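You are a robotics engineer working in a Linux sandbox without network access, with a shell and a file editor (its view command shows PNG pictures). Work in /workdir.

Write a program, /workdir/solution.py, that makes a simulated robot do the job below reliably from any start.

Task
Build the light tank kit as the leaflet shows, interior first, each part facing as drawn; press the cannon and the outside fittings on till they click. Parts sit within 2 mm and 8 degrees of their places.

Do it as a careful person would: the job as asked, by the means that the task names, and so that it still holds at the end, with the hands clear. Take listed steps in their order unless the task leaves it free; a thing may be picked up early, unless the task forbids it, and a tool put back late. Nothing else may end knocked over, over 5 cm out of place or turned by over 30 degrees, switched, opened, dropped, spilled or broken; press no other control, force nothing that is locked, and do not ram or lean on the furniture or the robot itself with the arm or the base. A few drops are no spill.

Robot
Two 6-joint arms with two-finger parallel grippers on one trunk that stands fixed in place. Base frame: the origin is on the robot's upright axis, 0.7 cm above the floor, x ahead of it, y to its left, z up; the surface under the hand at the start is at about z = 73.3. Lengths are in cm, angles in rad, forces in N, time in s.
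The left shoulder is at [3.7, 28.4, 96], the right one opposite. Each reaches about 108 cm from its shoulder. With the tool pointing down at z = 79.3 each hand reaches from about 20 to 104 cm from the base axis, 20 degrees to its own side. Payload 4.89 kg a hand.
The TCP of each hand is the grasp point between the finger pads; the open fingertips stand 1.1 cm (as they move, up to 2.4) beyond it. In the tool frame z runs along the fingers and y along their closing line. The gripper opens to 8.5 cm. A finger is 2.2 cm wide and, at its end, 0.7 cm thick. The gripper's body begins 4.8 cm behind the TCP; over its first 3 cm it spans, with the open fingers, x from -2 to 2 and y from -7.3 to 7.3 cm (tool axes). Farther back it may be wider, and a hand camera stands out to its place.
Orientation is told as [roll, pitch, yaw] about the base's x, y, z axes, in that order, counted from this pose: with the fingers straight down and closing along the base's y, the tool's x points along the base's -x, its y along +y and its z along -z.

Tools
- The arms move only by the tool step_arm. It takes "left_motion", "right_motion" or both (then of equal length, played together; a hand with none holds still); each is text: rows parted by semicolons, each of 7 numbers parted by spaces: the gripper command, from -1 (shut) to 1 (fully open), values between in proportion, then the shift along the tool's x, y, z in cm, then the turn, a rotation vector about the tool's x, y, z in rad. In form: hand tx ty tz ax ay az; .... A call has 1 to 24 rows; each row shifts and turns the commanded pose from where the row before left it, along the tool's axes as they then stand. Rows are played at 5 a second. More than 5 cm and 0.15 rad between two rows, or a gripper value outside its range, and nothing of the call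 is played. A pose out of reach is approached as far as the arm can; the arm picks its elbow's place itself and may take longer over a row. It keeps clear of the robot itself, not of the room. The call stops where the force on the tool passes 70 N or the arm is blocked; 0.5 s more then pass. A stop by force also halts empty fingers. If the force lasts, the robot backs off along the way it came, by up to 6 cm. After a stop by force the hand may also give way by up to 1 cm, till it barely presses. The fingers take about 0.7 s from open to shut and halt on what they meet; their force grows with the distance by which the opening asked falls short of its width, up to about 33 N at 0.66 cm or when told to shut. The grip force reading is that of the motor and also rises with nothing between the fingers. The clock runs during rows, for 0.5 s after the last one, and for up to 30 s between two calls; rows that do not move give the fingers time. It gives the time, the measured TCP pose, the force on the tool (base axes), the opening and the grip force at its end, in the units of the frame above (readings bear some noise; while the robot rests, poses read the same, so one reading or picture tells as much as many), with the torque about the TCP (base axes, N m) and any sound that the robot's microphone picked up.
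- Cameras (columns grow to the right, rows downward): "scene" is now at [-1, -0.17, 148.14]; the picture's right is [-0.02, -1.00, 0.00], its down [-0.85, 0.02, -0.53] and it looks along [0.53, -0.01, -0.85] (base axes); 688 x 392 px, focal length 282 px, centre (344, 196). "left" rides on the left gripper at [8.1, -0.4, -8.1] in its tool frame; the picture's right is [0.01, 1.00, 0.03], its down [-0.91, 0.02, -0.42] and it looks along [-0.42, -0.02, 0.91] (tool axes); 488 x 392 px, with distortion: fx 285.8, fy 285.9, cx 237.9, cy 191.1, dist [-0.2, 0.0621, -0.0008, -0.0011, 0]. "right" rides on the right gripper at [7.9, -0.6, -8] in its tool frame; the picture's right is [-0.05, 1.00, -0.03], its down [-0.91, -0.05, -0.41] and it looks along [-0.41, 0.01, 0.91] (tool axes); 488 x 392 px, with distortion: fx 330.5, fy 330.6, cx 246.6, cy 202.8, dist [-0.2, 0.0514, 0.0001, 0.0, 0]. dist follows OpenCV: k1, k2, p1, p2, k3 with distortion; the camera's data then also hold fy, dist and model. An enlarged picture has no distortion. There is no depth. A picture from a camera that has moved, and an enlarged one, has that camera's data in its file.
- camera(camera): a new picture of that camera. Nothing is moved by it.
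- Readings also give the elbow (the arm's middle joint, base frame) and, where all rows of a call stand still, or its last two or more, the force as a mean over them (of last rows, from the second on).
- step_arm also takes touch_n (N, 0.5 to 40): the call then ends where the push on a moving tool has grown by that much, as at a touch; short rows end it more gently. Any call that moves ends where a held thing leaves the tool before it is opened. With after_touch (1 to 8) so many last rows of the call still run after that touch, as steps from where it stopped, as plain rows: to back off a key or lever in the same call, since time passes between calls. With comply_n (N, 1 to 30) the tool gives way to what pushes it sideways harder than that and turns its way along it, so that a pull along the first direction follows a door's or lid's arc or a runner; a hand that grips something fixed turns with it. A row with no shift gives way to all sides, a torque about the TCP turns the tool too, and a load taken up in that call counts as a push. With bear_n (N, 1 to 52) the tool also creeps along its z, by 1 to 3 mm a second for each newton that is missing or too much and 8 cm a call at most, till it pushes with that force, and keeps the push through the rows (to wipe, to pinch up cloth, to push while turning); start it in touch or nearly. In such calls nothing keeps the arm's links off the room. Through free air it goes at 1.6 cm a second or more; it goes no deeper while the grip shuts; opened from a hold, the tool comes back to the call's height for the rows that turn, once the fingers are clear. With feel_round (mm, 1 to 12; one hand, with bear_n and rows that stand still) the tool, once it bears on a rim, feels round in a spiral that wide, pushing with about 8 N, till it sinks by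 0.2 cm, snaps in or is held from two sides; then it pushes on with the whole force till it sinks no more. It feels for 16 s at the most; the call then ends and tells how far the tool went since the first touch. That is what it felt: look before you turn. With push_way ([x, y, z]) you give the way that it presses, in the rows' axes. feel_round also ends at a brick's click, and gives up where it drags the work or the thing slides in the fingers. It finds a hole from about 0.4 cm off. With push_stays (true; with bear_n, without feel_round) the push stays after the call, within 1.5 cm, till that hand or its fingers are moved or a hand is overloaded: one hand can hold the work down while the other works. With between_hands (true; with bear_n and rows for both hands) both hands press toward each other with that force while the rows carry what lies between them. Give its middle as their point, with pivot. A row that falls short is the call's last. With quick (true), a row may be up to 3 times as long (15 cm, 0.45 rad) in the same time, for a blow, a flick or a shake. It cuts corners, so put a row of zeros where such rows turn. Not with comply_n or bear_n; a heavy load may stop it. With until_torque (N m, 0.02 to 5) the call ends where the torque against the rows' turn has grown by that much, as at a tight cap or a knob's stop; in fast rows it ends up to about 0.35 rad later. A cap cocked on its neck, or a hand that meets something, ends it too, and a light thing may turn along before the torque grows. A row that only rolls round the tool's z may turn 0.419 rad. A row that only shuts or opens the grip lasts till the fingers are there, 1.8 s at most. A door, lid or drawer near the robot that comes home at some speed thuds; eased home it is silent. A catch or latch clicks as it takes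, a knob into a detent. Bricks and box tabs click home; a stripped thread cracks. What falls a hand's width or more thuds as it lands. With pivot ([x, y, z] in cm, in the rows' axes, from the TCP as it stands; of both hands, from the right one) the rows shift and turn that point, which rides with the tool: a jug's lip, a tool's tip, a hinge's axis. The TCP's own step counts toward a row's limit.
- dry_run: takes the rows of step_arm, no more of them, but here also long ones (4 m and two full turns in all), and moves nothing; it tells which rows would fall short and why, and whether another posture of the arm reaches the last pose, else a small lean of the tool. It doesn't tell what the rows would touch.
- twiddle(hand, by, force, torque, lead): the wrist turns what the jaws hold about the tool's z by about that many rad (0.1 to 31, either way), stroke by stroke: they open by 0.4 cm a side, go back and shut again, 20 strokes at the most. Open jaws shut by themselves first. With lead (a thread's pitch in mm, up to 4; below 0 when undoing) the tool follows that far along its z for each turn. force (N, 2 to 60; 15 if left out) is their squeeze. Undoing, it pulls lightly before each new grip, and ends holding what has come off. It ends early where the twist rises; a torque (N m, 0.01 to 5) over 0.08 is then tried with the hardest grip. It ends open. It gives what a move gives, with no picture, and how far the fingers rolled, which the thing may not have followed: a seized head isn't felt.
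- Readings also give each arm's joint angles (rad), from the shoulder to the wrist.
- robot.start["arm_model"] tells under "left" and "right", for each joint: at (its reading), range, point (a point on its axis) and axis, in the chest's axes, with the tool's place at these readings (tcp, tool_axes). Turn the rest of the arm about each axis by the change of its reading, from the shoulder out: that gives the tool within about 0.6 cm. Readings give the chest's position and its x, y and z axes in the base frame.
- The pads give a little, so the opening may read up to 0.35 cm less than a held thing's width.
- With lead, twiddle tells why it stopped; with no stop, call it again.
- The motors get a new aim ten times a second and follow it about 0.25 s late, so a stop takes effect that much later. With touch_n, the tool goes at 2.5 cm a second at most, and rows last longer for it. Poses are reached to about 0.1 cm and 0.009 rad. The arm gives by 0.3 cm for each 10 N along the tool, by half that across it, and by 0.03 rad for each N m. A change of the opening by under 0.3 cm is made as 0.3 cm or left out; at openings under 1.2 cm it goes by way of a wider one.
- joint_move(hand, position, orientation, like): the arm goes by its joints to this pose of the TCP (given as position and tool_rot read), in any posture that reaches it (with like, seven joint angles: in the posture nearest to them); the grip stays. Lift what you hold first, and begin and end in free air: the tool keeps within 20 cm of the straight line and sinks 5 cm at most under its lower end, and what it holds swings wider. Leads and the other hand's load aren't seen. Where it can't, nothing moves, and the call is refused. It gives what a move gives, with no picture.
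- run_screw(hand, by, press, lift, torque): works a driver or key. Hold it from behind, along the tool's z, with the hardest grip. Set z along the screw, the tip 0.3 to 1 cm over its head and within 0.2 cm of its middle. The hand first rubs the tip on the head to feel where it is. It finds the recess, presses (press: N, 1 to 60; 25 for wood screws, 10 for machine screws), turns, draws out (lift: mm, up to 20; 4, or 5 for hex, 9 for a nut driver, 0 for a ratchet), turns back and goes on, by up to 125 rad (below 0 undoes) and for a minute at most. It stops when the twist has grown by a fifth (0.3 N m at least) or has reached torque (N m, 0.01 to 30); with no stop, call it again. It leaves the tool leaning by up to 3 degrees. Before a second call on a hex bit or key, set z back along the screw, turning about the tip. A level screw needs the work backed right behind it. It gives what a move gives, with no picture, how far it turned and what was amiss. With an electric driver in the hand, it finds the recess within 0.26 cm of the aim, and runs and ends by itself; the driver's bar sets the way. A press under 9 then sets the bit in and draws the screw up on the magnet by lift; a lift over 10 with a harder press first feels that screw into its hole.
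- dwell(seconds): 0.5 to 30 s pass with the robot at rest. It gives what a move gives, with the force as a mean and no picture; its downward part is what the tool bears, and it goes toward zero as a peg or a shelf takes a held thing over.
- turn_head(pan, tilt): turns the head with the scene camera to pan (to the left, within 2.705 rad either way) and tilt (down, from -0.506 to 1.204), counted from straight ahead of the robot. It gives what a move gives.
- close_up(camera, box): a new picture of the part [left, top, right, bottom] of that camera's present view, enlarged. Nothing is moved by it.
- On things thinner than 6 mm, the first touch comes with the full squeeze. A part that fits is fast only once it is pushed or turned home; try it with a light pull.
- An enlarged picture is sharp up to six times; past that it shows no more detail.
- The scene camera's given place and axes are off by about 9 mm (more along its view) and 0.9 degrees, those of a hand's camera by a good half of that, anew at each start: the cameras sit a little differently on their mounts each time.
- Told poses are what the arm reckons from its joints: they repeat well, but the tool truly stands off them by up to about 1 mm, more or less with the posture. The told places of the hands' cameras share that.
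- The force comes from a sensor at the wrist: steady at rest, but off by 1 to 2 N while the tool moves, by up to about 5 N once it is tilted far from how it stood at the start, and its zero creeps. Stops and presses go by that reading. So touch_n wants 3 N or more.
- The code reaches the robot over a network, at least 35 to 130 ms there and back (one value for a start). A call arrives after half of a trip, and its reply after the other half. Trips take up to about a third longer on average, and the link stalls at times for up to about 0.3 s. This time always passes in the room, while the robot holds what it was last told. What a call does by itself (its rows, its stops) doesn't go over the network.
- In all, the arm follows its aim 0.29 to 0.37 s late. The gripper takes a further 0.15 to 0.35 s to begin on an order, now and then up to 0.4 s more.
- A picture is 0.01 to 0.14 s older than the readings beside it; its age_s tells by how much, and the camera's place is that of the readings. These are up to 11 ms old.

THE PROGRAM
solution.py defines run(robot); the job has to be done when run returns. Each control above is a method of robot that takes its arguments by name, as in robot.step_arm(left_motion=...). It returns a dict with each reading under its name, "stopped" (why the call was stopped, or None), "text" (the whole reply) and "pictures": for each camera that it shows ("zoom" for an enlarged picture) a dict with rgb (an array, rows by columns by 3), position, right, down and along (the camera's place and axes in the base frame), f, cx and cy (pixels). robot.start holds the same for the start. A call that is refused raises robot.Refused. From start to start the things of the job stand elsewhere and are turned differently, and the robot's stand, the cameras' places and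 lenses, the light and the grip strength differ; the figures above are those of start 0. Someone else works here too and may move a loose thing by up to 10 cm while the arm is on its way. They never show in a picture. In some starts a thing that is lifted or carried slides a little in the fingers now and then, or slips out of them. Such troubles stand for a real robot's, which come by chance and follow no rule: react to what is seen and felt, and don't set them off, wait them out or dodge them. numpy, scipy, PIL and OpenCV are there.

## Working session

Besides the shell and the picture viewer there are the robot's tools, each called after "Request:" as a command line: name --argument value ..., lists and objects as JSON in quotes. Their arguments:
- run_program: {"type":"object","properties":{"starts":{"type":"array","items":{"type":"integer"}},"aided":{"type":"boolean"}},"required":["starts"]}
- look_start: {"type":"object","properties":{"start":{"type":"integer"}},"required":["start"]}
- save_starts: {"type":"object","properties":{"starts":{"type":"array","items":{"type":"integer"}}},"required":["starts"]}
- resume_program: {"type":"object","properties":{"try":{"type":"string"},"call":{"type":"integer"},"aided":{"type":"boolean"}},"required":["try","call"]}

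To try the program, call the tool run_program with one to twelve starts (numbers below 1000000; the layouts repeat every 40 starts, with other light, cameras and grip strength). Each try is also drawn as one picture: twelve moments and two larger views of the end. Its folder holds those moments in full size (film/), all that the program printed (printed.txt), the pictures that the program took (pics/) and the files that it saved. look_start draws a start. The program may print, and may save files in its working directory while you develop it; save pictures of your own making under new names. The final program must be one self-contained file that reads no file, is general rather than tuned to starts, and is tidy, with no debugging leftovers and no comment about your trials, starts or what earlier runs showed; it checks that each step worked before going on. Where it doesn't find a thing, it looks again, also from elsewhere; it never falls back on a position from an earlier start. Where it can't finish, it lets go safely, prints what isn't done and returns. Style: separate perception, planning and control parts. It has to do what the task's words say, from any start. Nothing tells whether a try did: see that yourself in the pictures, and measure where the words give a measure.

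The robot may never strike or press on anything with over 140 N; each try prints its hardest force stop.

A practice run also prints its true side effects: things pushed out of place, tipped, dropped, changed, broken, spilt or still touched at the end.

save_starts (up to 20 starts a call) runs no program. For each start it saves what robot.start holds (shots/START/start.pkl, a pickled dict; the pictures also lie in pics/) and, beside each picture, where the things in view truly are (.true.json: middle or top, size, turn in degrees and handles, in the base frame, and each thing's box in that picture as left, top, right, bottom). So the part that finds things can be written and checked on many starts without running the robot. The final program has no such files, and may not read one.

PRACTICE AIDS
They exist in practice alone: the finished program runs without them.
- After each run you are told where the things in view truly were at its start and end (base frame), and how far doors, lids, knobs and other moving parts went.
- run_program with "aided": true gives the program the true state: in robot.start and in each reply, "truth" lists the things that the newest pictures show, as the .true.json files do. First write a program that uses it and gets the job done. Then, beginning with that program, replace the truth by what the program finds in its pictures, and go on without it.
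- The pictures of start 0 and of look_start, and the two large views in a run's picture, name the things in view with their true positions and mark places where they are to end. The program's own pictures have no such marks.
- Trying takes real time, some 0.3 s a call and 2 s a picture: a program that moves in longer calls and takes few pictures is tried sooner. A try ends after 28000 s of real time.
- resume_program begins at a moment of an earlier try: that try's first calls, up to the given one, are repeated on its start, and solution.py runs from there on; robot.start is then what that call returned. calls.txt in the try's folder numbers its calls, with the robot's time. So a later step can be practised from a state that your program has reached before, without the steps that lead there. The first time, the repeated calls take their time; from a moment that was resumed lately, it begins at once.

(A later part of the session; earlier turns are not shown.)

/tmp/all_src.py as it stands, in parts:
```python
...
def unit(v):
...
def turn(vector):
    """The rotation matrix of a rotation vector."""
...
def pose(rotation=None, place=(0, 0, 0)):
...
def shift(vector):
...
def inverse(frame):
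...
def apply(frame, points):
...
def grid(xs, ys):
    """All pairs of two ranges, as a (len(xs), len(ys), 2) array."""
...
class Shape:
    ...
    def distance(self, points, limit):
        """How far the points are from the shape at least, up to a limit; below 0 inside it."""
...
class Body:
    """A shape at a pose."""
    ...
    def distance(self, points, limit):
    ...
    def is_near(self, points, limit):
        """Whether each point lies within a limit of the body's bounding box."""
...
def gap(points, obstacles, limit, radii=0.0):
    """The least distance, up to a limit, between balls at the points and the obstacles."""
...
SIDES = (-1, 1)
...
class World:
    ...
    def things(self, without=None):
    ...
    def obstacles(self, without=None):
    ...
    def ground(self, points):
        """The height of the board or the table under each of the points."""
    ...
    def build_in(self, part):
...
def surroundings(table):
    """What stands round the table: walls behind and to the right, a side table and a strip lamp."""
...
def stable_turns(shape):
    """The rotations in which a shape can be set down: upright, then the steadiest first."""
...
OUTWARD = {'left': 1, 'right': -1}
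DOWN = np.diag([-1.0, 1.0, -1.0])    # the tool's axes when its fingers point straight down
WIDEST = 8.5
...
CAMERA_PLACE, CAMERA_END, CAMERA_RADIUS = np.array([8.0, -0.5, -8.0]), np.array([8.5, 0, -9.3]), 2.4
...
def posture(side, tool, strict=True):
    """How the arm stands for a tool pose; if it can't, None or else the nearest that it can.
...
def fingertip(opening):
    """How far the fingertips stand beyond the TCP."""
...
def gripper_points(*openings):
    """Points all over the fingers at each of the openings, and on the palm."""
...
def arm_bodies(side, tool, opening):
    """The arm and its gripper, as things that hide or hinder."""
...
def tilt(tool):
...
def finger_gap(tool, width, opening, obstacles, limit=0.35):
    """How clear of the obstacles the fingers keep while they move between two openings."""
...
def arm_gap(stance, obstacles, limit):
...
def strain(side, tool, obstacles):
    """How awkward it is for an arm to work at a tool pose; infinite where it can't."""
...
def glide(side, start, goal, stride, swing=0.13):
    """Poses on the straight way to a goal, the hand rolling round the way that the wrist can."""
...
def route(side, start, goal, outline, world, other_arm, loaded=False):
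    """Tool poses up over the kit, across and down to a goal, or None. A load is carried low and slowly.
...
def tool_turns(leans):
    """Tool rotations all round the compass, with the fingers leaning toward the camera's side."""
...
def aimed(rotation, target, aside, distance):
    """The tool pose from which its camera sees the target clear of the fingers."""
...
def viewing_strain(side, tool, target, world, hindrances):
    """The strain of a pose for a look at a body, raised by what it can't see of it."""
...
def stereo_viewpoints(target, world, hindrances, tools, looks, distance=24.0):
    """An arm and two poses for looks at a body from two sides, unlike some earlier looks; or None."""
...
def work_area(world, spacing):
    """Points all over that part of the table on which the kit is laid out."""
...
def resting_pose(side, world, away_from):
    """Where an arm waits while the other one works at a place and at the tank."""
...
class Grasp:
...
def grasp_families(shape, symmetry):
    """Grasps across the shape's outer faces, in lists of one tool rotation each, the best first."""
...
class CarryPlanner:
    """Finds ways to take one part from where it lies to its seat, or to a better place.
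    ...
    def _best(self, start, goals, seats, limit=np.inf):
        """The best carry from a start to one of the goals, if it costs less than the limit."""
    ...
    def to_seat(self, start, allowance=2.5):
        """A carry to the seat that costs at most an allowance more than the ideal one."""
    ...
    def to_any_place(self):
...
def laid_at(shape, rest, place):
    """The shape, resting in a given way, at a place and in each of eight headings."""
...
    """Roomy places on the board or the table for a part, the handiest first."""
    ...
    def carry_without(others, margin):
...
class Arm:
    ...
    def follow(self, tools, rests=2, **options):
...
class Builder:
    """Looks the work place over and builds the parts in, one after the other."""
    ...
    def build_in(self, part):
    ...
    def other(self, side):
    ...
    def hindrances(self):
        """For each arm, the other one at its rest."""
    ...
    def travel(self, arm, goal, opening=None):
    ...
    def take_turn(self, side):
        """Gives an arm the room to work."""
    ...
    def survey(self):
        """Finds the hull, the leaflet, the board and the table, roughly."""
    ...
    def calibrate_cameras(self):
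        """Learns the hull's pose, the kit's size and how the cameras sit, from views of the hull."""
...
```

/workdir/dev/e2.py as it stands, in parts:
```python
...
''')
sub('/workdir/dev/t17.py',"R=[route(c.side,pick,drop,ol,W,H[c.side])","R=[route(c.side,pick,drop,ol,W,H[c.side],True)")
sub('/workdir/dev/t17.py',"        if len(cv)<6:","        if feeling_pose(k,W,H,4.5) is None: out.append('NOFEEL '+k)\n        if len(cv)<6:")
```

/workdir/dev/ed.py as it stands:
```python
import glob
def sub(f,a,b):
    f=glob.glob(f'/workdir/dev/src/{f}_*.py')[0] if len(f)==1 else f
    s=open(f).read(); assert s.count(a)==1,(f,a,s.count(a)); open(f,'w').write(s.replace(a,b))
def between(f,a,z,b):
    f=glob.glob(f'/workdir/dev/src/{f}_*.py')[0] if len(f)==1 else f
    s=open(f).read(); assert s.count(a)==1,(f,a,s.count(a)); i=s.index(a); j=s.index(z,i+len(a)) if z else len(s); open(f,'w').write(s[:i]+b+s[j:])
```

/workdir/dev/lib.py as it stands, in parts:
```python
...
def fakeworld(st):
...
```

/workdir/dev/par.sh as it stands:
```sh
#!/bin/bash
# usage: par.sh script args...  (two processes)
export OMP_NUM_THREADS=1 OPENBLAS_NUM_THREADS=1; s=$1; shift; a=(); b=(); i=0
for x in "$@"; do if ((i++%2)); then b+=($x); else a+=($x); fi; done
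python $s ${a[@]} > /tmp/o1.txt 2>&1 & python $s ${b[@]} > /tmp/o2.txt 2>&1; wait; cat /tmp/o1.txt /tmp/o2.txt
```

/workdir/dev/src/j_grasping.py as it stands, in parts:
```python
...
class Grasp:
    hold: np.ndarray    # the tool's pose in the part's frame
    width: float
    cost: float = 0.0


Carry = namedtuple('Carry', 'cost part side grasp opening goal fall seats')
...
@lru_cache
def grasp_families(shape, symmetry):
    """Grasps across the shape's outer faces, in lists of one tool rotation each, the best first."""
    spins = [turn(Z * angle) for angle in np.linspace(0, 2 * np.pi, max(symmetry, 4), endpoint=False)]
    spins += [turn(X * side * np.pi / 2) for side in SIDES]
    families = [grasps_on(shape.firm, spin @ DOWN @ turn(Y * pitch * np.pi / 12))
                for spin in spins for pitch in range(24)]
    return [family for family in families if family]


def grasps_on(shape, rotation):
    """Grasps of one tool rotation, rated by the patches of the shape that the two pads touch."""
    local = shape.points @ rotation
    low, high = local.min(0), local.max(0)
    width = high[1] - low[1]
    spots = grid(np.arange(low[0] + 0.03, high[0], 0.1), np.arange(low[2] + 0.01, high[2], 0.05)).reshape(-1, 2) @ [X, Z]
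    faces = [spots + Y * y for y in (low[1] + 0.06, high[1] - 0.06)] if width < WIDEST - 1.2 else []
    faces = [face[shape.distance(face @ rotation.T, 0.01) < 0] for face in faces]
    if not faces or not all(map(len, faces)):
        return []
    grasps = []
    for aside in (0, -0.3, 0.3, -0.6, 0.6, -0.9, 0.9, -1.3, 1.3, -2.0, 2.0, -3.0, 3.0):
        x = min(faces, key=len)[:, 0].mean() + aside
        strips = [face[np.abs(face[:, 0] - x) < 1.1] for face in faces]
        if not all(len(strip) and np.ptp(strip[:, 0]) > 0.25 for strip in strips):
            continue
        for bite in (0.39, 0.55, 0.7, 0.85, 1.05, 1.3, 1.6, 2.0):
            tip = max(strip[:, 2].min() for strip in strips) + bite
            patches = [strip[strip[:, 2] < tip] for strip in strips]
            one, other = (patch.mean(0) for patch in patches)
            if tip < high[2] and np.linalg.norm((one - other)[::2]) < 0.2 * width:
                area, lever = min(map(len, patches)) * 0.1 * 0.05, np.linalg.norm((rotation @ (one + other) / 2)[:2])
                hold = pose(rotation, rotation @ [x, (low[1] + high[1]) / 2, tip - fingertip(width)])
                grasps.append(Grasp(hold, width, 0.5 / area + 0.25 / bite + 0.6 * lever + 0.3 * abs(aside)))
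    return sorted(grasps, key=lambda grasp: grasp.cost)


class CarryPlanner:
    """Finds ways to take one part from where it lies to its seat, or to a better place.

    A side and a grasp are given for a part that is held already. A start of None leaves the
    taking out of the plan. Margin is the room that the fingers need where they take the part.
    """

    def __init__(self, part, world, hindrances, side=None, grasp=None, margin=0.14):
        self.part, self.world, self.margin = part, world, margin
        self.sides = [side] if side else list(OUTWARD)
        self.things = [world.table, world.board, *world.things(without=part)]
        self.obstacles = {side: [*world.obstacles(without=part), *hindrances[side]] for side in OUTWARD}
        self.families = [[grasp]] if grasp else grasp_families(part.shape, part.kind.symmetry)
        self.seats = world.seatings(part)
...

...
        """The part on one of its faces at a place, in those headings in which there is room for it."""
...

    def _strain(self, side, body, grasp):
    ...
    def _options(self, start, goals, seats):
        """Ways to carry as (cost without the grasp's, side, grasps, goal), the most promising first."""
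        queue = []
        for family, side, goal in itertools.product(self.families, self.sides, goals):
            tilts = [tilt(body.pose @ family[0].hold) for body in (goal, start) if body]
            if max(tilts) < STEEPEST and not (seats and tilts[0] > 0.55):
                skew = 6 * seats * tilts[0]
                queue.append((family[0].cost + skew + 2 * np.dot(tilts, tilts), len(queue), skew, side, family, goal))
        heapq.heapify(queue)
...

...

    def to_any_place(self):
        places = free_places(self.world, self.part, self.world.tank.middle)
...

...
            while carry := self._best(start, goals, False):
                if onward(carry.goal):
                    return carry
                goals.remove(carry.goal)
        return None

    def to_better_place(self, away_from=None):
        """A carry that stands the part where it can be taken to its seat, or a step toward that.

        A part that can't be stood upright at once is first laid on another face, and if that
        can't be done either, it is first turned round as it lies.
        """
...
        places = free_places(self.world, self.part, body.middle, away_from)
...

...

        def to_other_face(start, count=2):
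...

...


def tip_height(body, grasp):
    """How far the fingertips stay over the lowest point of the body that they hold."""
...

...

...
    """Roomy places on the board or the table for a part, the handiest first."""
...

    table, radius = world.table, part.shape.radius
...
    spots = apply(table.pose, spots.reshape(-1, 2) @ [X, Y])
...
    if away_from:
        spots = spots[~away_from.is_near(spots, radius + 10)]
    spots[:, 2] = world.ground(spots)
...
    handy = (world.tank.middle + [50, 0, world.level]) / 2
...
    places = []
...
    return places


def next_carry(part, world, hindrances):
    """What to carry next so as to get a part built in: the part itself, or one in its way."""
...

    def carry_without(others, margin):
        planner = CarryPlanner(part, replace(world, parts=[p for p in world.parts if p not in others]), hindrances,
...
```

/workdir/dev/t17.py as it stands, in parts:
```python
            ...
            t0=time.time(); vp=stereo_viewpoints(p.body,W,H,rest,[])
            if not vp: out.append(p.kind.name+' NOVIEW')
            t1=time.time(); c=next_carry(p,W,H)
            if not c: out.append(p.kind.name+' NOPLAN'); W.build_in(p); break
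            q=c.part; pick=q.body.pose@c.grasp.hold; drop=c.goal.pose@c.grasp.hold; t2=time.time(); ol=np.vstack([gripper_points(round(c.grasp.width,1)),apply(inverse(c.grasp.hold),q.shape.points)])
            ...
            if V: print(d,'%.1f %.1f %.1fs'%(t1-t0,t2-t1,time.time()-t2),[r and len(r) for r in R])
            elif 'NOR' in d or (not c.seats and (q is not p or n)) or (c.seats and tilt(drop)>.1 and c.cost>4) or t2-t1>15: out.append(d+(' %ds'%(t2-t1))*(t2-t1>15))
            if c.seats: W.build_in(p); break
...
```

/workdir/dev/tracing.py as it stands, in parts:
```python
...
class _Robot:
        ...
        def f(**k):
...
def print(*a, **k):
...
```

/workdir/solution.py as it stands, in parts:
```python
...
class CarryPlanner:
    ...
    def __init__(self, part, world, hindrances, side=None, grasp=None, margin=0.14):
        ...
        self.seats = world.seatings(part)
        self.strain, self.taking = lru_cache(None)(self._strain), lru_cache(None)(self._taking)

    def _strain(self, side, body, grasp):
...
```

```bash
cd /workdir/dev && cat > e4.py <<'E'
from ed import *
sub('j',"""        self.strain, self.taking = lru_cache(None)(self._strain), lru_cache(None)(self._taking)
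""","""        self.strain, self.taking, self.stands = map(lru_cache(None), (self._strain, self._taking, self._stands))
        self.rests = stable_turns(part.shape)

    def _stands(self, face, place):
        \"\"\"The part on one of its faces at a place, in those headings in which there is room for it.\"\"\"
        return [body for body in laid_at(self.part.shape, self.rests[face], place)
                if gap(body.skeleton, self.world.things(without=self.part), 1.0) >= 1.0
                and np.ptp(self.world.ground(body.points + 0.8 * unit(body.points - body.middle))) == 0]
""")
between('j',"    def to_any_place(","def tip_height",'''    def to_any_place(self):
        places = free_places(self.world, self.part, self.world.tank.middle)
        return self._best(None, [goal for face in range(len(self.rests)) for place in places[:5]
                                 for goal in self.stands(face, place)], False)

    def _staging(self, start, faces, places, onward):
        """A carry onto one of the faces at one of the places, from where the onward planner finds a way."""
        for face, place in itertools.product(faces, places):
            goals = list(self.stands(face, place))
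            while carry := self._best(start, goals, False):
                if onward(carry.goal):
                    return carry
                goals.remove(carry.goal)
        return None

    def to_better_place(self, away_from=None):
        """A carry that stands the part where it can be taken to its seat, or a step toward that.

        A part that can't be stood upright at once is first laid on another face, and if that
        can't be done either, it is first turned round as it lies.
        """
        body, faces = self.part.body, range(len(self.rests))
        places = free_places(self.world, self.part, body.middle, away_from)
        as_it_lies = max(faces, key=lambda face: self.rests[face][2] @ body.pose[2, :3])

        def to_upright(start, count=3):
            return self._staging(start, [0], places[:count], self.to_seat)

        def to_other_face(start, count=2):
            return self._staging(start, faces, places[:count], to_upright)

        return self.ideal and (to_upright(body, len(places)) or to_other_face(body, len(places))
                               or self._staging(body, [as_it_lies], places[:2], to_other_face))


''')
between('j',"def free_places(","def next_carry",'''def free_places(world, part, near, away_from=None, count=10):
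    """Roomy places on the board or the table for a part, the handiest first."""
    def off_the_edge(rim):
        return world.board.is_near(spots, np.array([-rim, -rim, 5])) | ~world.board.is_near(spots, rim + 3)

    table, radius = world.table, part.shape.radius
    spots = grid(*(np.arange(low, high, 1.0) for low, high in zip(table.shape.low[:2], table.shape.high[:2])))
    spots = apply(table.pose, spots.reshape(-1, 2) @ [X, Y])
    spots = spots[table.is_near(spots, np.array([-radius - 3.5, -radius - 3.5, 5])) & off_the_edge(0.55 * radius + 1)]
    if away_from:
        spots = spots[~away_from.is_near(spots, radius + 10)]
    spots[:, 2] = world.ground(spots)
    room = np.min([thing.distance(spots + Z * height, radius + 5)
                   for thing in world.things(without=part) for height in (0.6, 1.5, 4.0)], axis=0)
    handy = (world.tank.middle + [50, 0, world.level]) / 2
    cost = (0.08 * np.linalg.norm(spots - handy, axis=1) + 0.02 * np.linalg.norm(spots - near, axis=1)
            - room - 2 * off_the_edge(radius + 1))
    places = []
    for spot in spots[np.argsort(cost)][room[np.argsort(cost)] > 0.6 * radius + 1]:
        if len(places) < count and all(np.linalg.norm(spot - place) > 6 for place in places):
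            places.append(tuple(spot))
    return places


''')
E
python e4.py; time ./par.sh t17.py 36 25 | grep -v "t0/0" | cut -c1-120
```

```text
turret d r c2.4 t29/29 X z1.01 f0.00 o1.1 MOVE 0.2 6.2 0.1s [15, 26, 16, 7, 32]
turret r c2.8 t15/15 Y z1.17 f0.00 o1.1 0.3 1.2 0.1s [29, 20, 14, 7, 20]
searchli l c7.2 t25/59 X z0.77 f0.22 o1.1 MOVE 0.4 1.0 0.1s [19, 19, 14, 7, 9]
drum l c3.8 t43/45 X z1.52 f0.00 o1.1 MOVE 0.2 1.0 0.1s [33, 18, 20, 7, 23]
drum r c3.8 t43/45 X z1.52 f0.00 o1.1 MOVE 0.2 0.3 0.1s [37, 20, 14, 7, 15]
36 52s 
engine r c3.1 t14/15 Y z2.22 f0.00 o1.1 0.2 1.9 0.1s [33, 23, 19, 7, 20]
searchli r c7.7 t55/30 X z0.18 f0.45 o1.1 MOVE 0.3 0.9 0.1s [25, 19, 15, 7, 13]
crate r c2.2 t30/30 Y z0.94 f0.00 o1.1 MOVE 0.2 2.3 0.1s [30, 21, 14, 7, 8]
drum r c1.0 t1/1 X z1.63 f0.00 o1.1 MOVE 0.2 2.2 0.1s [32, 22, 15, 7, 17]
drum l c5.7 t28/59 X z1.11 f0.00 o1.1 MOVE 0.5 0.4 0.1s [28, 19, 18, 7, 18]
drum r c1.0 t1/1 X z1.63 f0.00 o1.1 MOVE 0.4 1.6 0.1s [22, 22, 18, 7, 8]
drum l c4.9 t28/59 X z1.27 f0.00 o1.1 MOVE 0.4 0.3 0.1s [28, 19, 18, 7, 19]
25 79s turret deck NOPLAN
real	1m20.997s
user	2m11.480s
sys	0m0.466s
```

```bash
cd /workdir/dev && cat > t30.py <<'E'
from lib import *
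for st in map(int,sys.argv[1:]):
    W=fakeworld(st); other={'left':'right','right':'left'}
    for p in W.parts:
        if p.kind.name=='turret deck': break
        W.build_in(p)
    rest={k:resting_pose(k,W,p.body.middle) for k in OUTWARD}; H={k:arm_bodies(other[k],rest[other[k]],8.5) for k in OUTWARD}
    P=CarryPlanner(p,W,H); print(W.level,W.table.pose[2,3],p.body.bottom,W.board.shape.low,W.board.shape.high,apply(inverse(W.board.pose),p.body.middle),W.table.shape.low,W.table.shape.high)
    pl=free_places(W,p,p.body.middle)
    for q in pl:
        G=P.stands(0,q); c=P._best(p.body,G,False); print(np.round(q),len(G),c and round(c.cost,1),sum(bool(P.to_seat(g)) for g in G))
    for k in (1,-1):
        out=[]
        for lean in (-.8,-.52,-.26,0,.26,.52,.8):
          side='right';tool=p.body.pose@pose(turn(Z*k*np.pi/2)@DOWN@turn(Y*lean),(0,0,1.3))@shift(-2*Z); s=posture(side,tool,False)
          g=[arm_gap(s,[o],3) for o in P.obstacles[side]]
          out.append('%.1f(r%.1f o%d %.1f f%.2f)'%(strain(side,tool,P.obstacles[side]),s.roll,np.argmin(g),min(g),finger_gap(tool,5.9,6.5,P.things)))
        print(' ',side,k,*out)
    print([(q.kind.name,round(gap(p.body.skeleton,[q.body],9),1)) for q in W.parts if q.body and q is not p and gap(p.body.skeleton,[q.body],9)<9])
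E
python t30.py 25
```

```text
74.96308121995692 74.09308121995691 74.09308121995691 [-18.   -40.    -0.87] [12.  35.5  0. ] [ -3.596 -48.073   0.35 ] [-23. -62.  -4.] [56. 57.  0.]
[ 77. -45.  74.] 8 None 0
[ 83. -45.  74.] 8 None 0
[ 97. -33.  74.] 8 None 2
[ 89. -45.  74.] 8 None 0
[ 97. -39.  74.] 8 None 0
[93. 31. 74.] 8 None 8
[ 79. -16.  75.] 8 None 8
[103. -34.  74.] 8 None 0
[ 95. -45.  74.] 8 None 0
[93. 37. 74.] 8 None 8
  right 1 inf(r0.3 o2 -0.5 f0.35) inf(r0.3 o2 -0.6 f0.35) inf(r0.3 o2 -0.9 f0.35) inf(r0.3 o2 -1.4 f0.35) inf(r0.2 o2 -1.9 f0.35) inf(r0.2 o2 -2.5 f0.35) inf(r0.1 o2 -3.2 f0.35)
  right -1 inf(r-3.0 o2 -3.2 f0.35) inf(r-2.9 o2 -2.5 f0.35) inf(r-2.9 o2 -1.9 f0.35) inf(r-2.9 o2 -1.4 f0.35) inf(r-2.9 o2 -0.9 f0.35) inf(r-2.9 o2 -0.6 f0.35) inf(r-2.9 o2 -0.5 f0.35)
[('searchlight', np.float64(5.0)), ('crate', np.float64(3.5)), ('drum', np.float64(3.0))]
```

```bash
cd /workdir/dev && cat build.py && sed -n 60,126p src/h_room.py && cat > x_wall.py <<'E'

def run(robot):
    import builtins
    P=builtins.print
    B=Builder(_Robot(robot)); B.survey(); B.calibrate_cameras(); W=B.world; arm=B.take_turn('right')
    P(W.table.shape.low[:2],W.table.shape.high[:2])
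    for x in (72,):
        edge=apply(W.table.pose,[0,W.table.shape.low[1],0])[1]
        B.travel(arm,pose(DOWN,(x,edge+24,88))); out=[]
        for y in np.arange(edge+20,edge+10,-1):
            g=pose(DOWN,(x,y,88)); ok=arm.follow(glide('right',arm.tool,g,.5))
            e=(arm.tool-g)[1,3]; out.append('%.1f:%.2f'%(arm_gap(posture('right',arm.tool),[surroundings(W.table)],9),e))
            if not ok or e>.4: break
        P(*out); arm.follow(glide('right',arm.tool,pose(DOWN,(x,edge+24,88)),2))
E
python build.py x_wall.py
```

```text
import sys,glob,re
s=''.join(open(f).read() for f in sorted(glob.glob('/workdir/dev/src/*.py')))
if 'final' in sys.argv: s=''.join(l for l in s.splitlines(True) if not l.rstrip().endswith('# DEV'))
else: s+=open('/workdir/dev/tracing.py').read()+''.join(open(f).read() for f in sys.argv[1:])
compile(s,'solution.py','exec'); open('/workdir/solution.py','w').write(s); print(len(s.splitlines()),'lines')
    def from_above(frame):
        points = apply(frame, grid(places, places) @ [X, Y])
        pixels = view.project(points)
        hidden = view.hidden(points.reshape(-1, 3), [hull, leaflet, TRUNK]).reshape(points.shape[:2])
        unseen = cv2.dilate(np.uint8(hidden | ~view.shows(pixels)), np.ones((9, 9)))
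        return np.ma.array(sample(view.tones, pixels), mask=np.dstack([unseen] * 3))

    def steps(picture, axis, span, average=np.ma.median):
        band = np.compress((places > span[0]) & (places < span[1]), picture, 1 - axis)
        rises = np.roll(band, -1, axis) - np.roll(band, 1, axis)
        return np.ma.masked_where(rises.count(1 - axis) < 16, average(rises, 1 - axis)).filled(0)

    def peak(values, low, high):
        return places[np.argmax(np.where((places > low) & (places < high), values, -np.inf))]

    def squareness(frame):
        return np.square(steps(from_above(frame), 0, (-40, 40), np.ma.sum)[np.abs(places + 4) < 24]).sum()

    frame = pose(turn(Z * heading(leaflet.pose[:3, 0] * np.sign(leaflet.pose[0, 0]))), hull.pose[:3, 3])
    for spread in (0.45, 0.05):
        frame = max((frame @ pose(turn(Z * angle)) for angle in np.linspace(-spread, spread, 15)), key=squareness)
    picture = from_above(frame) ** 3
    paler = steps(picture, 0, (-35, 35))[:, 2]
    board_x = peak(paler, -30, -8), peak(-paler, 3, 22)
    paler = steps(picture, 1, board_x)[:, 2]
    board_y = peak(paler, -52, -26), peak(-paler, 26, 52)
    board = Body(Shape([block('lining', board_x, board_y, (-BOARD_THICKNESS, 0))]), frame)
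    frame = shift(-Z * BOARD_THICKNESS) @ frame
    picture = from_above(frame)
    picture = np.ma.array(tints(picture) * [3, 3, 1], mask=picture.mask)
    change = np.linalg.norm(steps(picture, 0, (board_y[0] - 8, board_y[1] + 8)), axis=1)
    table_x = peak(change, board_x[0] - 12, board_x[0] - 2.5), peak(change, board_x[1] + 28, board_x[1] + 58)
    change = np.linalg.norm(steps(picture, 1, (board_x[0], board_x[1] + 15)), axis=1)
    table_y = peak(change, board_y[0] - 35, board_y[0] - 5), peak(change, board_y[1] + 5, board_y[1] + 35)
    return Body(Shape([block('rust', table_x, table_y, (-4, 0))]), frame), board


def trimmed(board, view, others):
    """The board with each of its sides moved onto its edge in a close view."""
    for reach in (0.7, 0.3):
        match = EdgeMatch(board, view, reach, others)
        sides = np.array([board.shape.low, board.shape.high])[:, :2]
        on_side = np.abs(apply(inverse(board.pose), match.points)[:, None, :2] - sides) < 0.01
        slopes = (on_side * (match.gradients @ board.pose[:3, :2])[:, None]).reshape(-1, 4)
        slopes = np.column_stack([slopes, match.motion_slopes(board.pose[:3, 3])[:, 2]])
        step = solve_edges([match], [slopes], np.diag([4, 4, 4, 4, 1e4]), np.zeros(5))
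        top = block('lining', *(sides + step[:4].reshape(2, 2)).T, (-BOARD_THICKNESS, 0))
        board = Body(Shape([top]), board.pose @ pose(turn(Z * step[4])))
    return board


def sight_room(view, hull):
    leaflet = sight_leaflet(view, hull)
    return World(*sight_tops(view, hull, leaflet), leaflet, hull)


def table_patches(view, world):
    """Patches that cover as much of the table as the view shows, in rings round the camera."""
    patches = []
    for distance in np.arange(24.0, 140.0, 16.0):
        for angle in np.arange(-2.0, 2.0, 24 / (distance + 8)):
            spot = np.r_[view.eye[:2], world.level + 1] + distance * turn(Z * angle)[:, 0]
            if world.table.is_near(spot, 8) and view.shows(view.project(spot), -12 * view.pixels_per_cm(spot)):
                patches.append(Patch(view, spot, (9.5, 12.5), PART_STEP))
    return patches


2435 lines
```

Request:
run_program --starts '[25,36,12]' --aided true

```text
start 25: the program ran to its end; ended at 124 s after 50 calls; force stops 0; side effects: none; picture: runs/017_start25/film.png
truly, at the start (base frame, cm): tank lower hull middle [72.8, 4.3, 77.5], turned -89.0 degrees; model gearbox middle [78.6, 30.4, 76.7], turned -150.0 degrees; model seat middle [55.0, 5.7, 76.9], turned 81.0 degrees; shell bin middle [84.3, -19.7, 76.8], turned 37.0 degrees; model engine middle [87.4, -40.5, 75.9], turned -131.0 degrees; model radiator middle [78.2, 39.1, 76.8], turned -54.0 degrees; model fuel cell middle [56.1, -16.7, 76.7], turned 52.0 degrees; tank nose deck middle [63.5, -21.5, 76.2], turned -5.0 degrees; tank turret deck middle [71.9, -43.6, 75.4], turned -88.0 degrees; tank grille deck middle [70.2, 24.3, 75.9], turned 71.0 degrees; tank exhaust deck middle [69.8, 33.8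, 76.3], turned 99.0 degrees; tank turret middle [72.3, -25.2, 76.7], turned -40.0 degrees; model cannon middle [61.1, 21.1, 75.9], turned -77.0 degrees; tank cupola middle [54.5, 27.2, 75.8], turned -110.0 degrees; model searchlight middle [61.3, -37.6, 74.8], turned 16.0 degrees; round tank hatch middle [79.0, 19.4, 75.7], turned -175.0 degrees
truly, at the end (base frame, cm): tank lower hull middle [72.8, 4.3, 77.5], turned -89.0 degrees; model gearbox middle [78.6, 30.4, 76.7], turned -150.0 degrees; model seat middle [55.0, 5.7, 76.9], turned 81.0 degrees; shell bin middle [84.3, -19.7, 76.8], turned 37.0 degrees; model engine middle [87.4, -40.5, 75.9], turned -131.0 degrees; model radiator middle [78.2, 39.1, 76.8], turned -54.0 degrees; model fuel cell middle [56.1, -16.7, 76.7], turned 52.0 degrees; tank nose deck middle [63.5, -21.5, 76.2], turned -5.0 degrees; tank turret deck middle [71.9, -43.6, 75.4], turned -88.0 degrees; tank grille deck middle [70.2, 24.3, 75.9], turned 71.0 degrees; tank exhaust deck middle [69.8, 33.8, 76.3], turned 99.0 degrees; tank turret middle [72.3, -25.2, 76.7], turned -40.0 degrees; model cannon middle [61.1, 21.1, 75.9], turned -77.0 degrees; tank cupola middle [54.5, 27.2, 75.8], turned -110.0 degrees; model searchlight middle [61.3, -37.6, 74.8], turned 16.0 degrees; round tank hatch middle [79.0, 19.4, 75.7], turned -175.0 degrees
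[-23.  -61.5] [57. 58.]
3.5:-0.08 3.0:0.06 2.0:0.03 1.3:-0.05 0.6:0.02 1.5:2.23

start 36: the program ran to its end; ended at 124 s after 50 calls; force stops 0; side effects: none; picture: runs/017_start36/film.png
truly, at the start (base frame, cm): tank lower hull middle [71.0, -1.9, 78.3], turned -99.0 degrees; model gearbox middle [78.4, 30.1, 77.5], turned 100.0 degrees; model seat middle [50.8, 4.4, 76.8], turned -105.0 degrees; shell bin middle [57.4, -31.8, 77.6], turned -107.0 degrees; model engine middle [77.5, -21.3, 77.5], turned -166.0 degrees; model radiator middle [77.7, 35.2, 77.5], turned -170.0 degrees; model fuel cell middle [57.8, -7.0, 77.5], turned 100.0 degrees; tank nose deck middle [68.6, 31.7, 76.9], turned 79.0 degrees; tank turret deck middle [78.5, -46.2, 76.1], turned -132.0 degrees; tank grille deck middle [83.4, -30.5, 76.6], turned 167.0 degrees; tank exhaust deck middle [68.6, 20.6, 77.0], turned 84.0 degrees; tank turret middle [60.4, -45.8, 76.6], turned -126.0 degrees; model cannon middle [58.9, 23.2, 76.6], turned 77.0 degrees; tank cupola middle [71.1, -23.2, 76.5], turned 35.0 degrees; model searchlight middle [53.8, 18.8, 76.4], turned -99.0 degrees; round tank hatch middle [81.7, 26.7, 76.3], turned 178.0 degrees
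truly, at the end (base frame, cm): tank lower hull middle [71.0, -1.9, 78.3], turned -99.0 degrees; model gearbox middle [78.4, 30.1, 77.5], turned 100.0 degrees; model seat middle [50.8, 4.4, 76.8], turned -105.0 degrees; shell bin middle [57.4, -31.8, 77.6], turned -107.0 degrees; model engine middle [77.5, -21.3, 77.5], turned -166.0 degrees; model radiator middle [77.7, 35.2, 77.5], turned -170.0 degrees; model fuel cell middle [57.8, -7.0, 77.5], turned 100.0 degrees; tank nose deck middle [68.6, 31.7, 76.9], turned 79.0 degrees; tank turret deck middle [78.5, -46.2, 76.1], turned -132.0 degrees; tank grille deck middle [83.4, -30.5, 76.6], turned 167.0 degrees; tank exhaust deck middle [68.6, 20.6, 77.0], turned 84.0 degrees; tank turret middle [60.4, -45.8, 76.6], turned -126.0 degrees; model cannon middle [58.9, 23.2, 76.6], turned 77.0 degrees; tank cupola middle [71.1, -23.2, 76.5], turned 35.0 degrees; model searchlight middle [53.8, 18.8, 76.4], turned -99.0 degrees; round tank hatch middle [81.7, 26.7, 76.3], turned 178.0 degrees
[-22.5 -57.5] [56.5 62. ]
3.2:-0.02 2.6:-0.04 1.6:0.03 0.8:0.02 0.2:0.23 1.1:2.30

start 12: the program ran to its end; ended at 126 s after 53 calls; force stops 0; side effects: none; picture: runs/017_start12/film.png
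truly, at the start (base frame, cm): tank lower hull middle [55.3, -4.1, 77.8], turned 78.0 degrees; model gearbox middle [63.0, 21.8, 77.0], turned 89.0 degrees; model seat middle [37.5, 13.5, 77.2], turned 89.0 degrees; shell bin middle [53.5, -39.1, 77.1], turned 22.0 degrees; model engine middle [60.4, -27.1, 77.1], turned 41.0 degrees; model radiator middle [63.5, 27.8, 77.1], turned -69.0 degrees; model fuel cell middle [37.0, -13.6, 77.0], turned -38.0 degrees; tank nose deck middle [50.5, -50.5, 75.7], turned 89.0 degrees; tank turret deck middle [55.0, 23.4, 76.5], turned -105.0 degrees; tank grille deck middle [54.7, 14.2, 76.2], turned 96.0 degrees; tank exhaust deck middle [45.4, -30.5, 76.6], turned -81.0 degrees; tank turret middle [37.1, -24.1, 77.0], turned -90.0 degrees; model cannon middle [44.1, 16.5, 76.2], turned -84.0 degrees; tank cupola middle [40.8, 32.6, 76.1], turned 174.0 degrees; model searchlight middle [41.3, -45.3, 75.5], turned -90.0 degrees; round tank hatch middle [64.9, 14.9, 76.0], turned 57.0 degrees
truly, at the end (base frame, cm): tank lower hull middle [55.3, -4.1, 77.8], turned 78.0 degrees; model gearbox middle [63.0, 21.8, 77.0], turned 89.0 degrees; model seat middle [37.5, 13.5, 77.2], turned 89.0 degrees; shell bin middle [53.5, -39.1, 77.1], turned 22.0 degrees; model engine middle [60.4, -27.1, 77.1], turned 41.0 degrees; model radiator middle [63.5, 27.8, 77.1], turned -69.0 degrees; model fuel cell middle [37.0, -13.6, 77.0], turned -38.0 degrees; tank nose deck middle [50.5, -50.5, 75.7], turned 89.0 degrees; tank turret deck middle [55.0, 23.4, 76.5], turned -105.0 degrees; tank grille deck middle [54.7, 14.2, 76.2], turned 96.0 degrees; tank exhaust deck middle [45.4, -30.5, 76.6], turned -81.0 degrees; tank turret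 middle [37.1, -24.1, 77.0], turned -90.0 degrees; model cannon middle [44.1, 16.5, 76.2], turned -84.0 degrees; tank cupola middle [40.8, 32.6, 76.1], turned 174.0 degrees; model searchlight middle [41.3, -45.3, 75.5], turned -90.0 degrees; round tank hatch middle [64.9, 14.9, 76.0], turned 57.0 degrees
[-24.5 -61.5] [55. 58.]
5.1:-0.03 4.2:0.03 3.4:0.01 2.7:-0.04 1.8:0.06 1.0:-0.00 0.3:0.20 1.2:2.20
```

```bash
cd /workdir/dev && cat > e5.py <<'E'
from ed import *
sub('j',"    cost: float = 0.0\n","    cost: float = 0.0\n    askew: bool = False\n")
between('j',"def grasp_families(","    local = shape.points @ rotation",'''def grasp_families(shape, symmetry, cant):
    """Grasps across the shape's outer faces, in lists of one tool rotation each, the best first."""
    spins = [turn(Z * angle) for angle in np.linspace(0, 2 * np.pi, max(symmetry, 4), endpoint=False)]
    spins += [turn(X * side * np.pi / 2) for side in SIDES]
    families = [grasps_on(shape.firm, spin @ DOWN @ turn(Y * pitch * np.pi / 12), cant)
                for spin in spins for pitch in range(24)]
    return [family for family in families if family]


def grasps_on(shape, rotation, cant):
    """Grasps of one tool rotation, rated by the patches of the shape that the two pads touch.

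    Cant is the angle by which the pads then stand askew of the faces.
    """
''')
between('j',"            if tip < high[2] and np.linalg.norm((one","    return sorted(grasps",'''            if tip < high[2] and np.linalg.norm((one - other)[::2]) < 0.2 * width and bite - abs(cant) * width / 2 > 0.38:
                area, lever = min(map(len, patches)) * 0.1 * 0.05, np.linalg.norm((rotation @ (one + other) / 2)[:2])
                pinch = pose(rotation @ turn(X * cant), rotation @ [x, (low[1] + high[1]) / 2, tip - bite / 2])
                cost = 0.5 / area + 0.25 / bite + 0.6 * lever + 0.3 * abs(aside) + 10 * abs(cant)
                grasps.append(Grasp(pinch @ shift(Z * (bite / 2 - fingertip(width))), width, cost, cant != 0))
''')
sub('j',"Margin is the room that the fingers need where they take the part.","A daring plan may take the part askew, or with next to no room.")
sub('j',"""grasp=None, margin=0.14):
        self.part, self.world, self.margin = part, world, margin
""","""grasp=None, daring=False):
        self.part, self.world, self.margin = part, world, 0.02 if daring else 0.14
""")
sub('j',"""        self.families = [[grasp]] if grasp else grasp_families(part.shape, part.kind.symmetry)
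""","""        self.families = [[grasp]] if grasp else [family for cant in (0, -0.1, 0.1, -0.17, 0.17)[:5 if daring else 1]
                                                 for family in grasp_families(part.shape, part.kind.symmetry, cant)]
""")
sub('j',"not (seats and tilts[0] > 0.55)","not (seats and (tilts[0] > 0.55 or family[0].askew))")
between('j',"    def carry_without(",None,'''    def carry_without(count, daring):
        emptier = replace(world, parts=[other for other in world.parts if other not in neighbours[:count]])
        planner = CarryPlanner(part, emptier, hindrances, daring=daring)
        return planner.to_seat(part.body, 2.5 + part.moves) or planner.to_better_place()

    for daring in (False, True):
        if carry := carry_without(0, daring):
            return carry
        if neighbours and carry_without(len(neighbours), daring):
            count = next(count for count in itertools.count(1) if carry_without(count, daring))
            for other in reversed(neighbours[:count]):
                if carry := CarryPlanner(other, world, hindrances, daring=daring).to_better_place(part.body):
                    return carry
    return None


''')
sub('/workdir/dev/t17.py',"elif 'NOR' in d or (not c.seats and (q is not p or n)) or (c.seats and tilt(drop)>.1 and c.cost>4) or t2-t1>15: out.append(d+(' %ds'%(t2-t1))*(t2-t1>15))","elif 'NOR' in d or c.grasp.askew or (not c.seats and (q is not p or n>1)) or (c.seats and tilt(drop)>.1 and c.cost>6) or t2-t1>25: out.append(d+' ASKEW'*c.grasp.askew+(' %ds'%(t2-t1))*(t2-t1>25))")
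E
python e5.py; python build.py; timeout 570 ./par.sh t17.py 25 12 27 36 2 20 | cut -c1-220
```

```text
2428 lines
25 70s turret d r c3.9 t30/30 X z1.24 f0.00 o1.1 MOVE ASKEW; turret deck NOVIEW
27 65s drum NOPLAN
2 61s 
12 47s 
36 51s 
20 53s 
```

```bash
cd /workdir/dev && sed -i "s/out.append(p.kind.name+' NOVIEW')/out.append(p.kind.name+' NOVIEW %s %s'%(p.body.middle.round(),[r[:3,3] for r in rest.values()]))/; s/out.append(p.kind.name+' NOPLAN')/out.append(p.kind.name+' NOPLAN %s %s %s'%(p.body.middle.round(),p.body.pose[:2,0].round(1),apply(inverse(W.table.pose),p.body.middle)-W.table.shape.low))/" t17.py && timeout 570 ./par.sh t17.py 25 27 | grep "NO\|turret d" | cut -c1-220
```

```text
turret d r c3.9 t30/30 X z1.24 f0.00 o1.1 MOVE 0.2 19.0 0.1s [20, 25, 15, 7, 15]
turret d r c4.8 t0/0 X z1.43 f0.45 o1.1 0.1 2.1 0.1s [59, 22]
25 70s turret deck NOVIEW [ 97. -33.  75.] [array([ 30.,  40., 108.]), array([ 30., -40., 108.])]
turret d r c1.3 t0/0 X z0.44 f0.00 o1.1 MOVE 0.3 3.4 0.1s [20, 22, 22, 7, 11]
turret d l c4.3 t0/0 X z1.35 f0.45 o1.1 0.5 2.1 0.1s [30, 20, 19, 7, 17]
27 63s drum NOPLAN [115. -12.  75.] [-0.8  0.6] [39.848 15.168  4.813]
```

```bash
cd /workdir/dev && cat > e6.py <<'E'
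from ed import *
between('i',"def stereo_viewpoints(","def calibration_viewpoints",'''def stereo_viewpoints(target, world, hindrances, tools, looks):
    """An arm and two poses for looks at a body from two sides, unlike some earlier looks; or None."""
    def cost(side, pair):
        eye = np.mean([apply(tool, CAMERA_PLACE) for tool in pair], axis=0)
        return (max(viewing_strain(side, tool, target, world, hindrances) for tool in pair)
                + sum(3 * np.exp(-np.square((eye - look) / 12).sum()) for look in looks))

    for distance, asides in itertools.product((24, 33), ((-0.33, 0.33), (-0.5, 0), (0, 0.5))):
        options = [(side, [aimed(rotation, target.middle, aside, distance) for aside in asides])
                   for side in OUTWARD for rotation in tool_turns((0, -0.35, 0.4, -0.65, 0.8))]
        costs = np.array([cost(*option) for option in options])
        for index in np.argsort(costs)[:np.isfinite(costs).sum()]:
            side, pair = options[index]
            pair.sort(key=lambda tool: np.linalg.norm((tool - tools[side])[:3, 3]))
            if all(route(side, start, goal, gripper_points(WIDEST), world, hindrances[side])
                   for start, goal in zip([tools[side], *pair], pair)):
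                return side, pair
    return None


''')
E
python e6.py; python build.py; cat > t31.py <<'E'
from lib import *
for st in map(int,sys.argv[1:]):
    W=fakeworld(st); other={'left':'right','right':'left'}; bad=[]; p=W.parts[-1]; S=work_area(W,11.0)
    S=[s for s in S if not W.leaflet.is_near(s+5*Z,2)]
    for s in S:
        rest={k:resting_pose(k,W,s) for k in OUTWARD}; H={k:arm_bodies(other[k],rest[other[k]],8.5) for k in OUTWARD}
        if not stereo_viewpoints(Body(p.shape,shift(s)),W,H,rest,[]): bad.append(tuple(s[:2].round().tolist()))
    print(st,len(S),bad,flush=True)
E
(nohup ./par.sh t31.py 25 27 39 1 22 17 12 4 > /tmp/views.txt 2>&1 &)
```

```text
2431 lines
```

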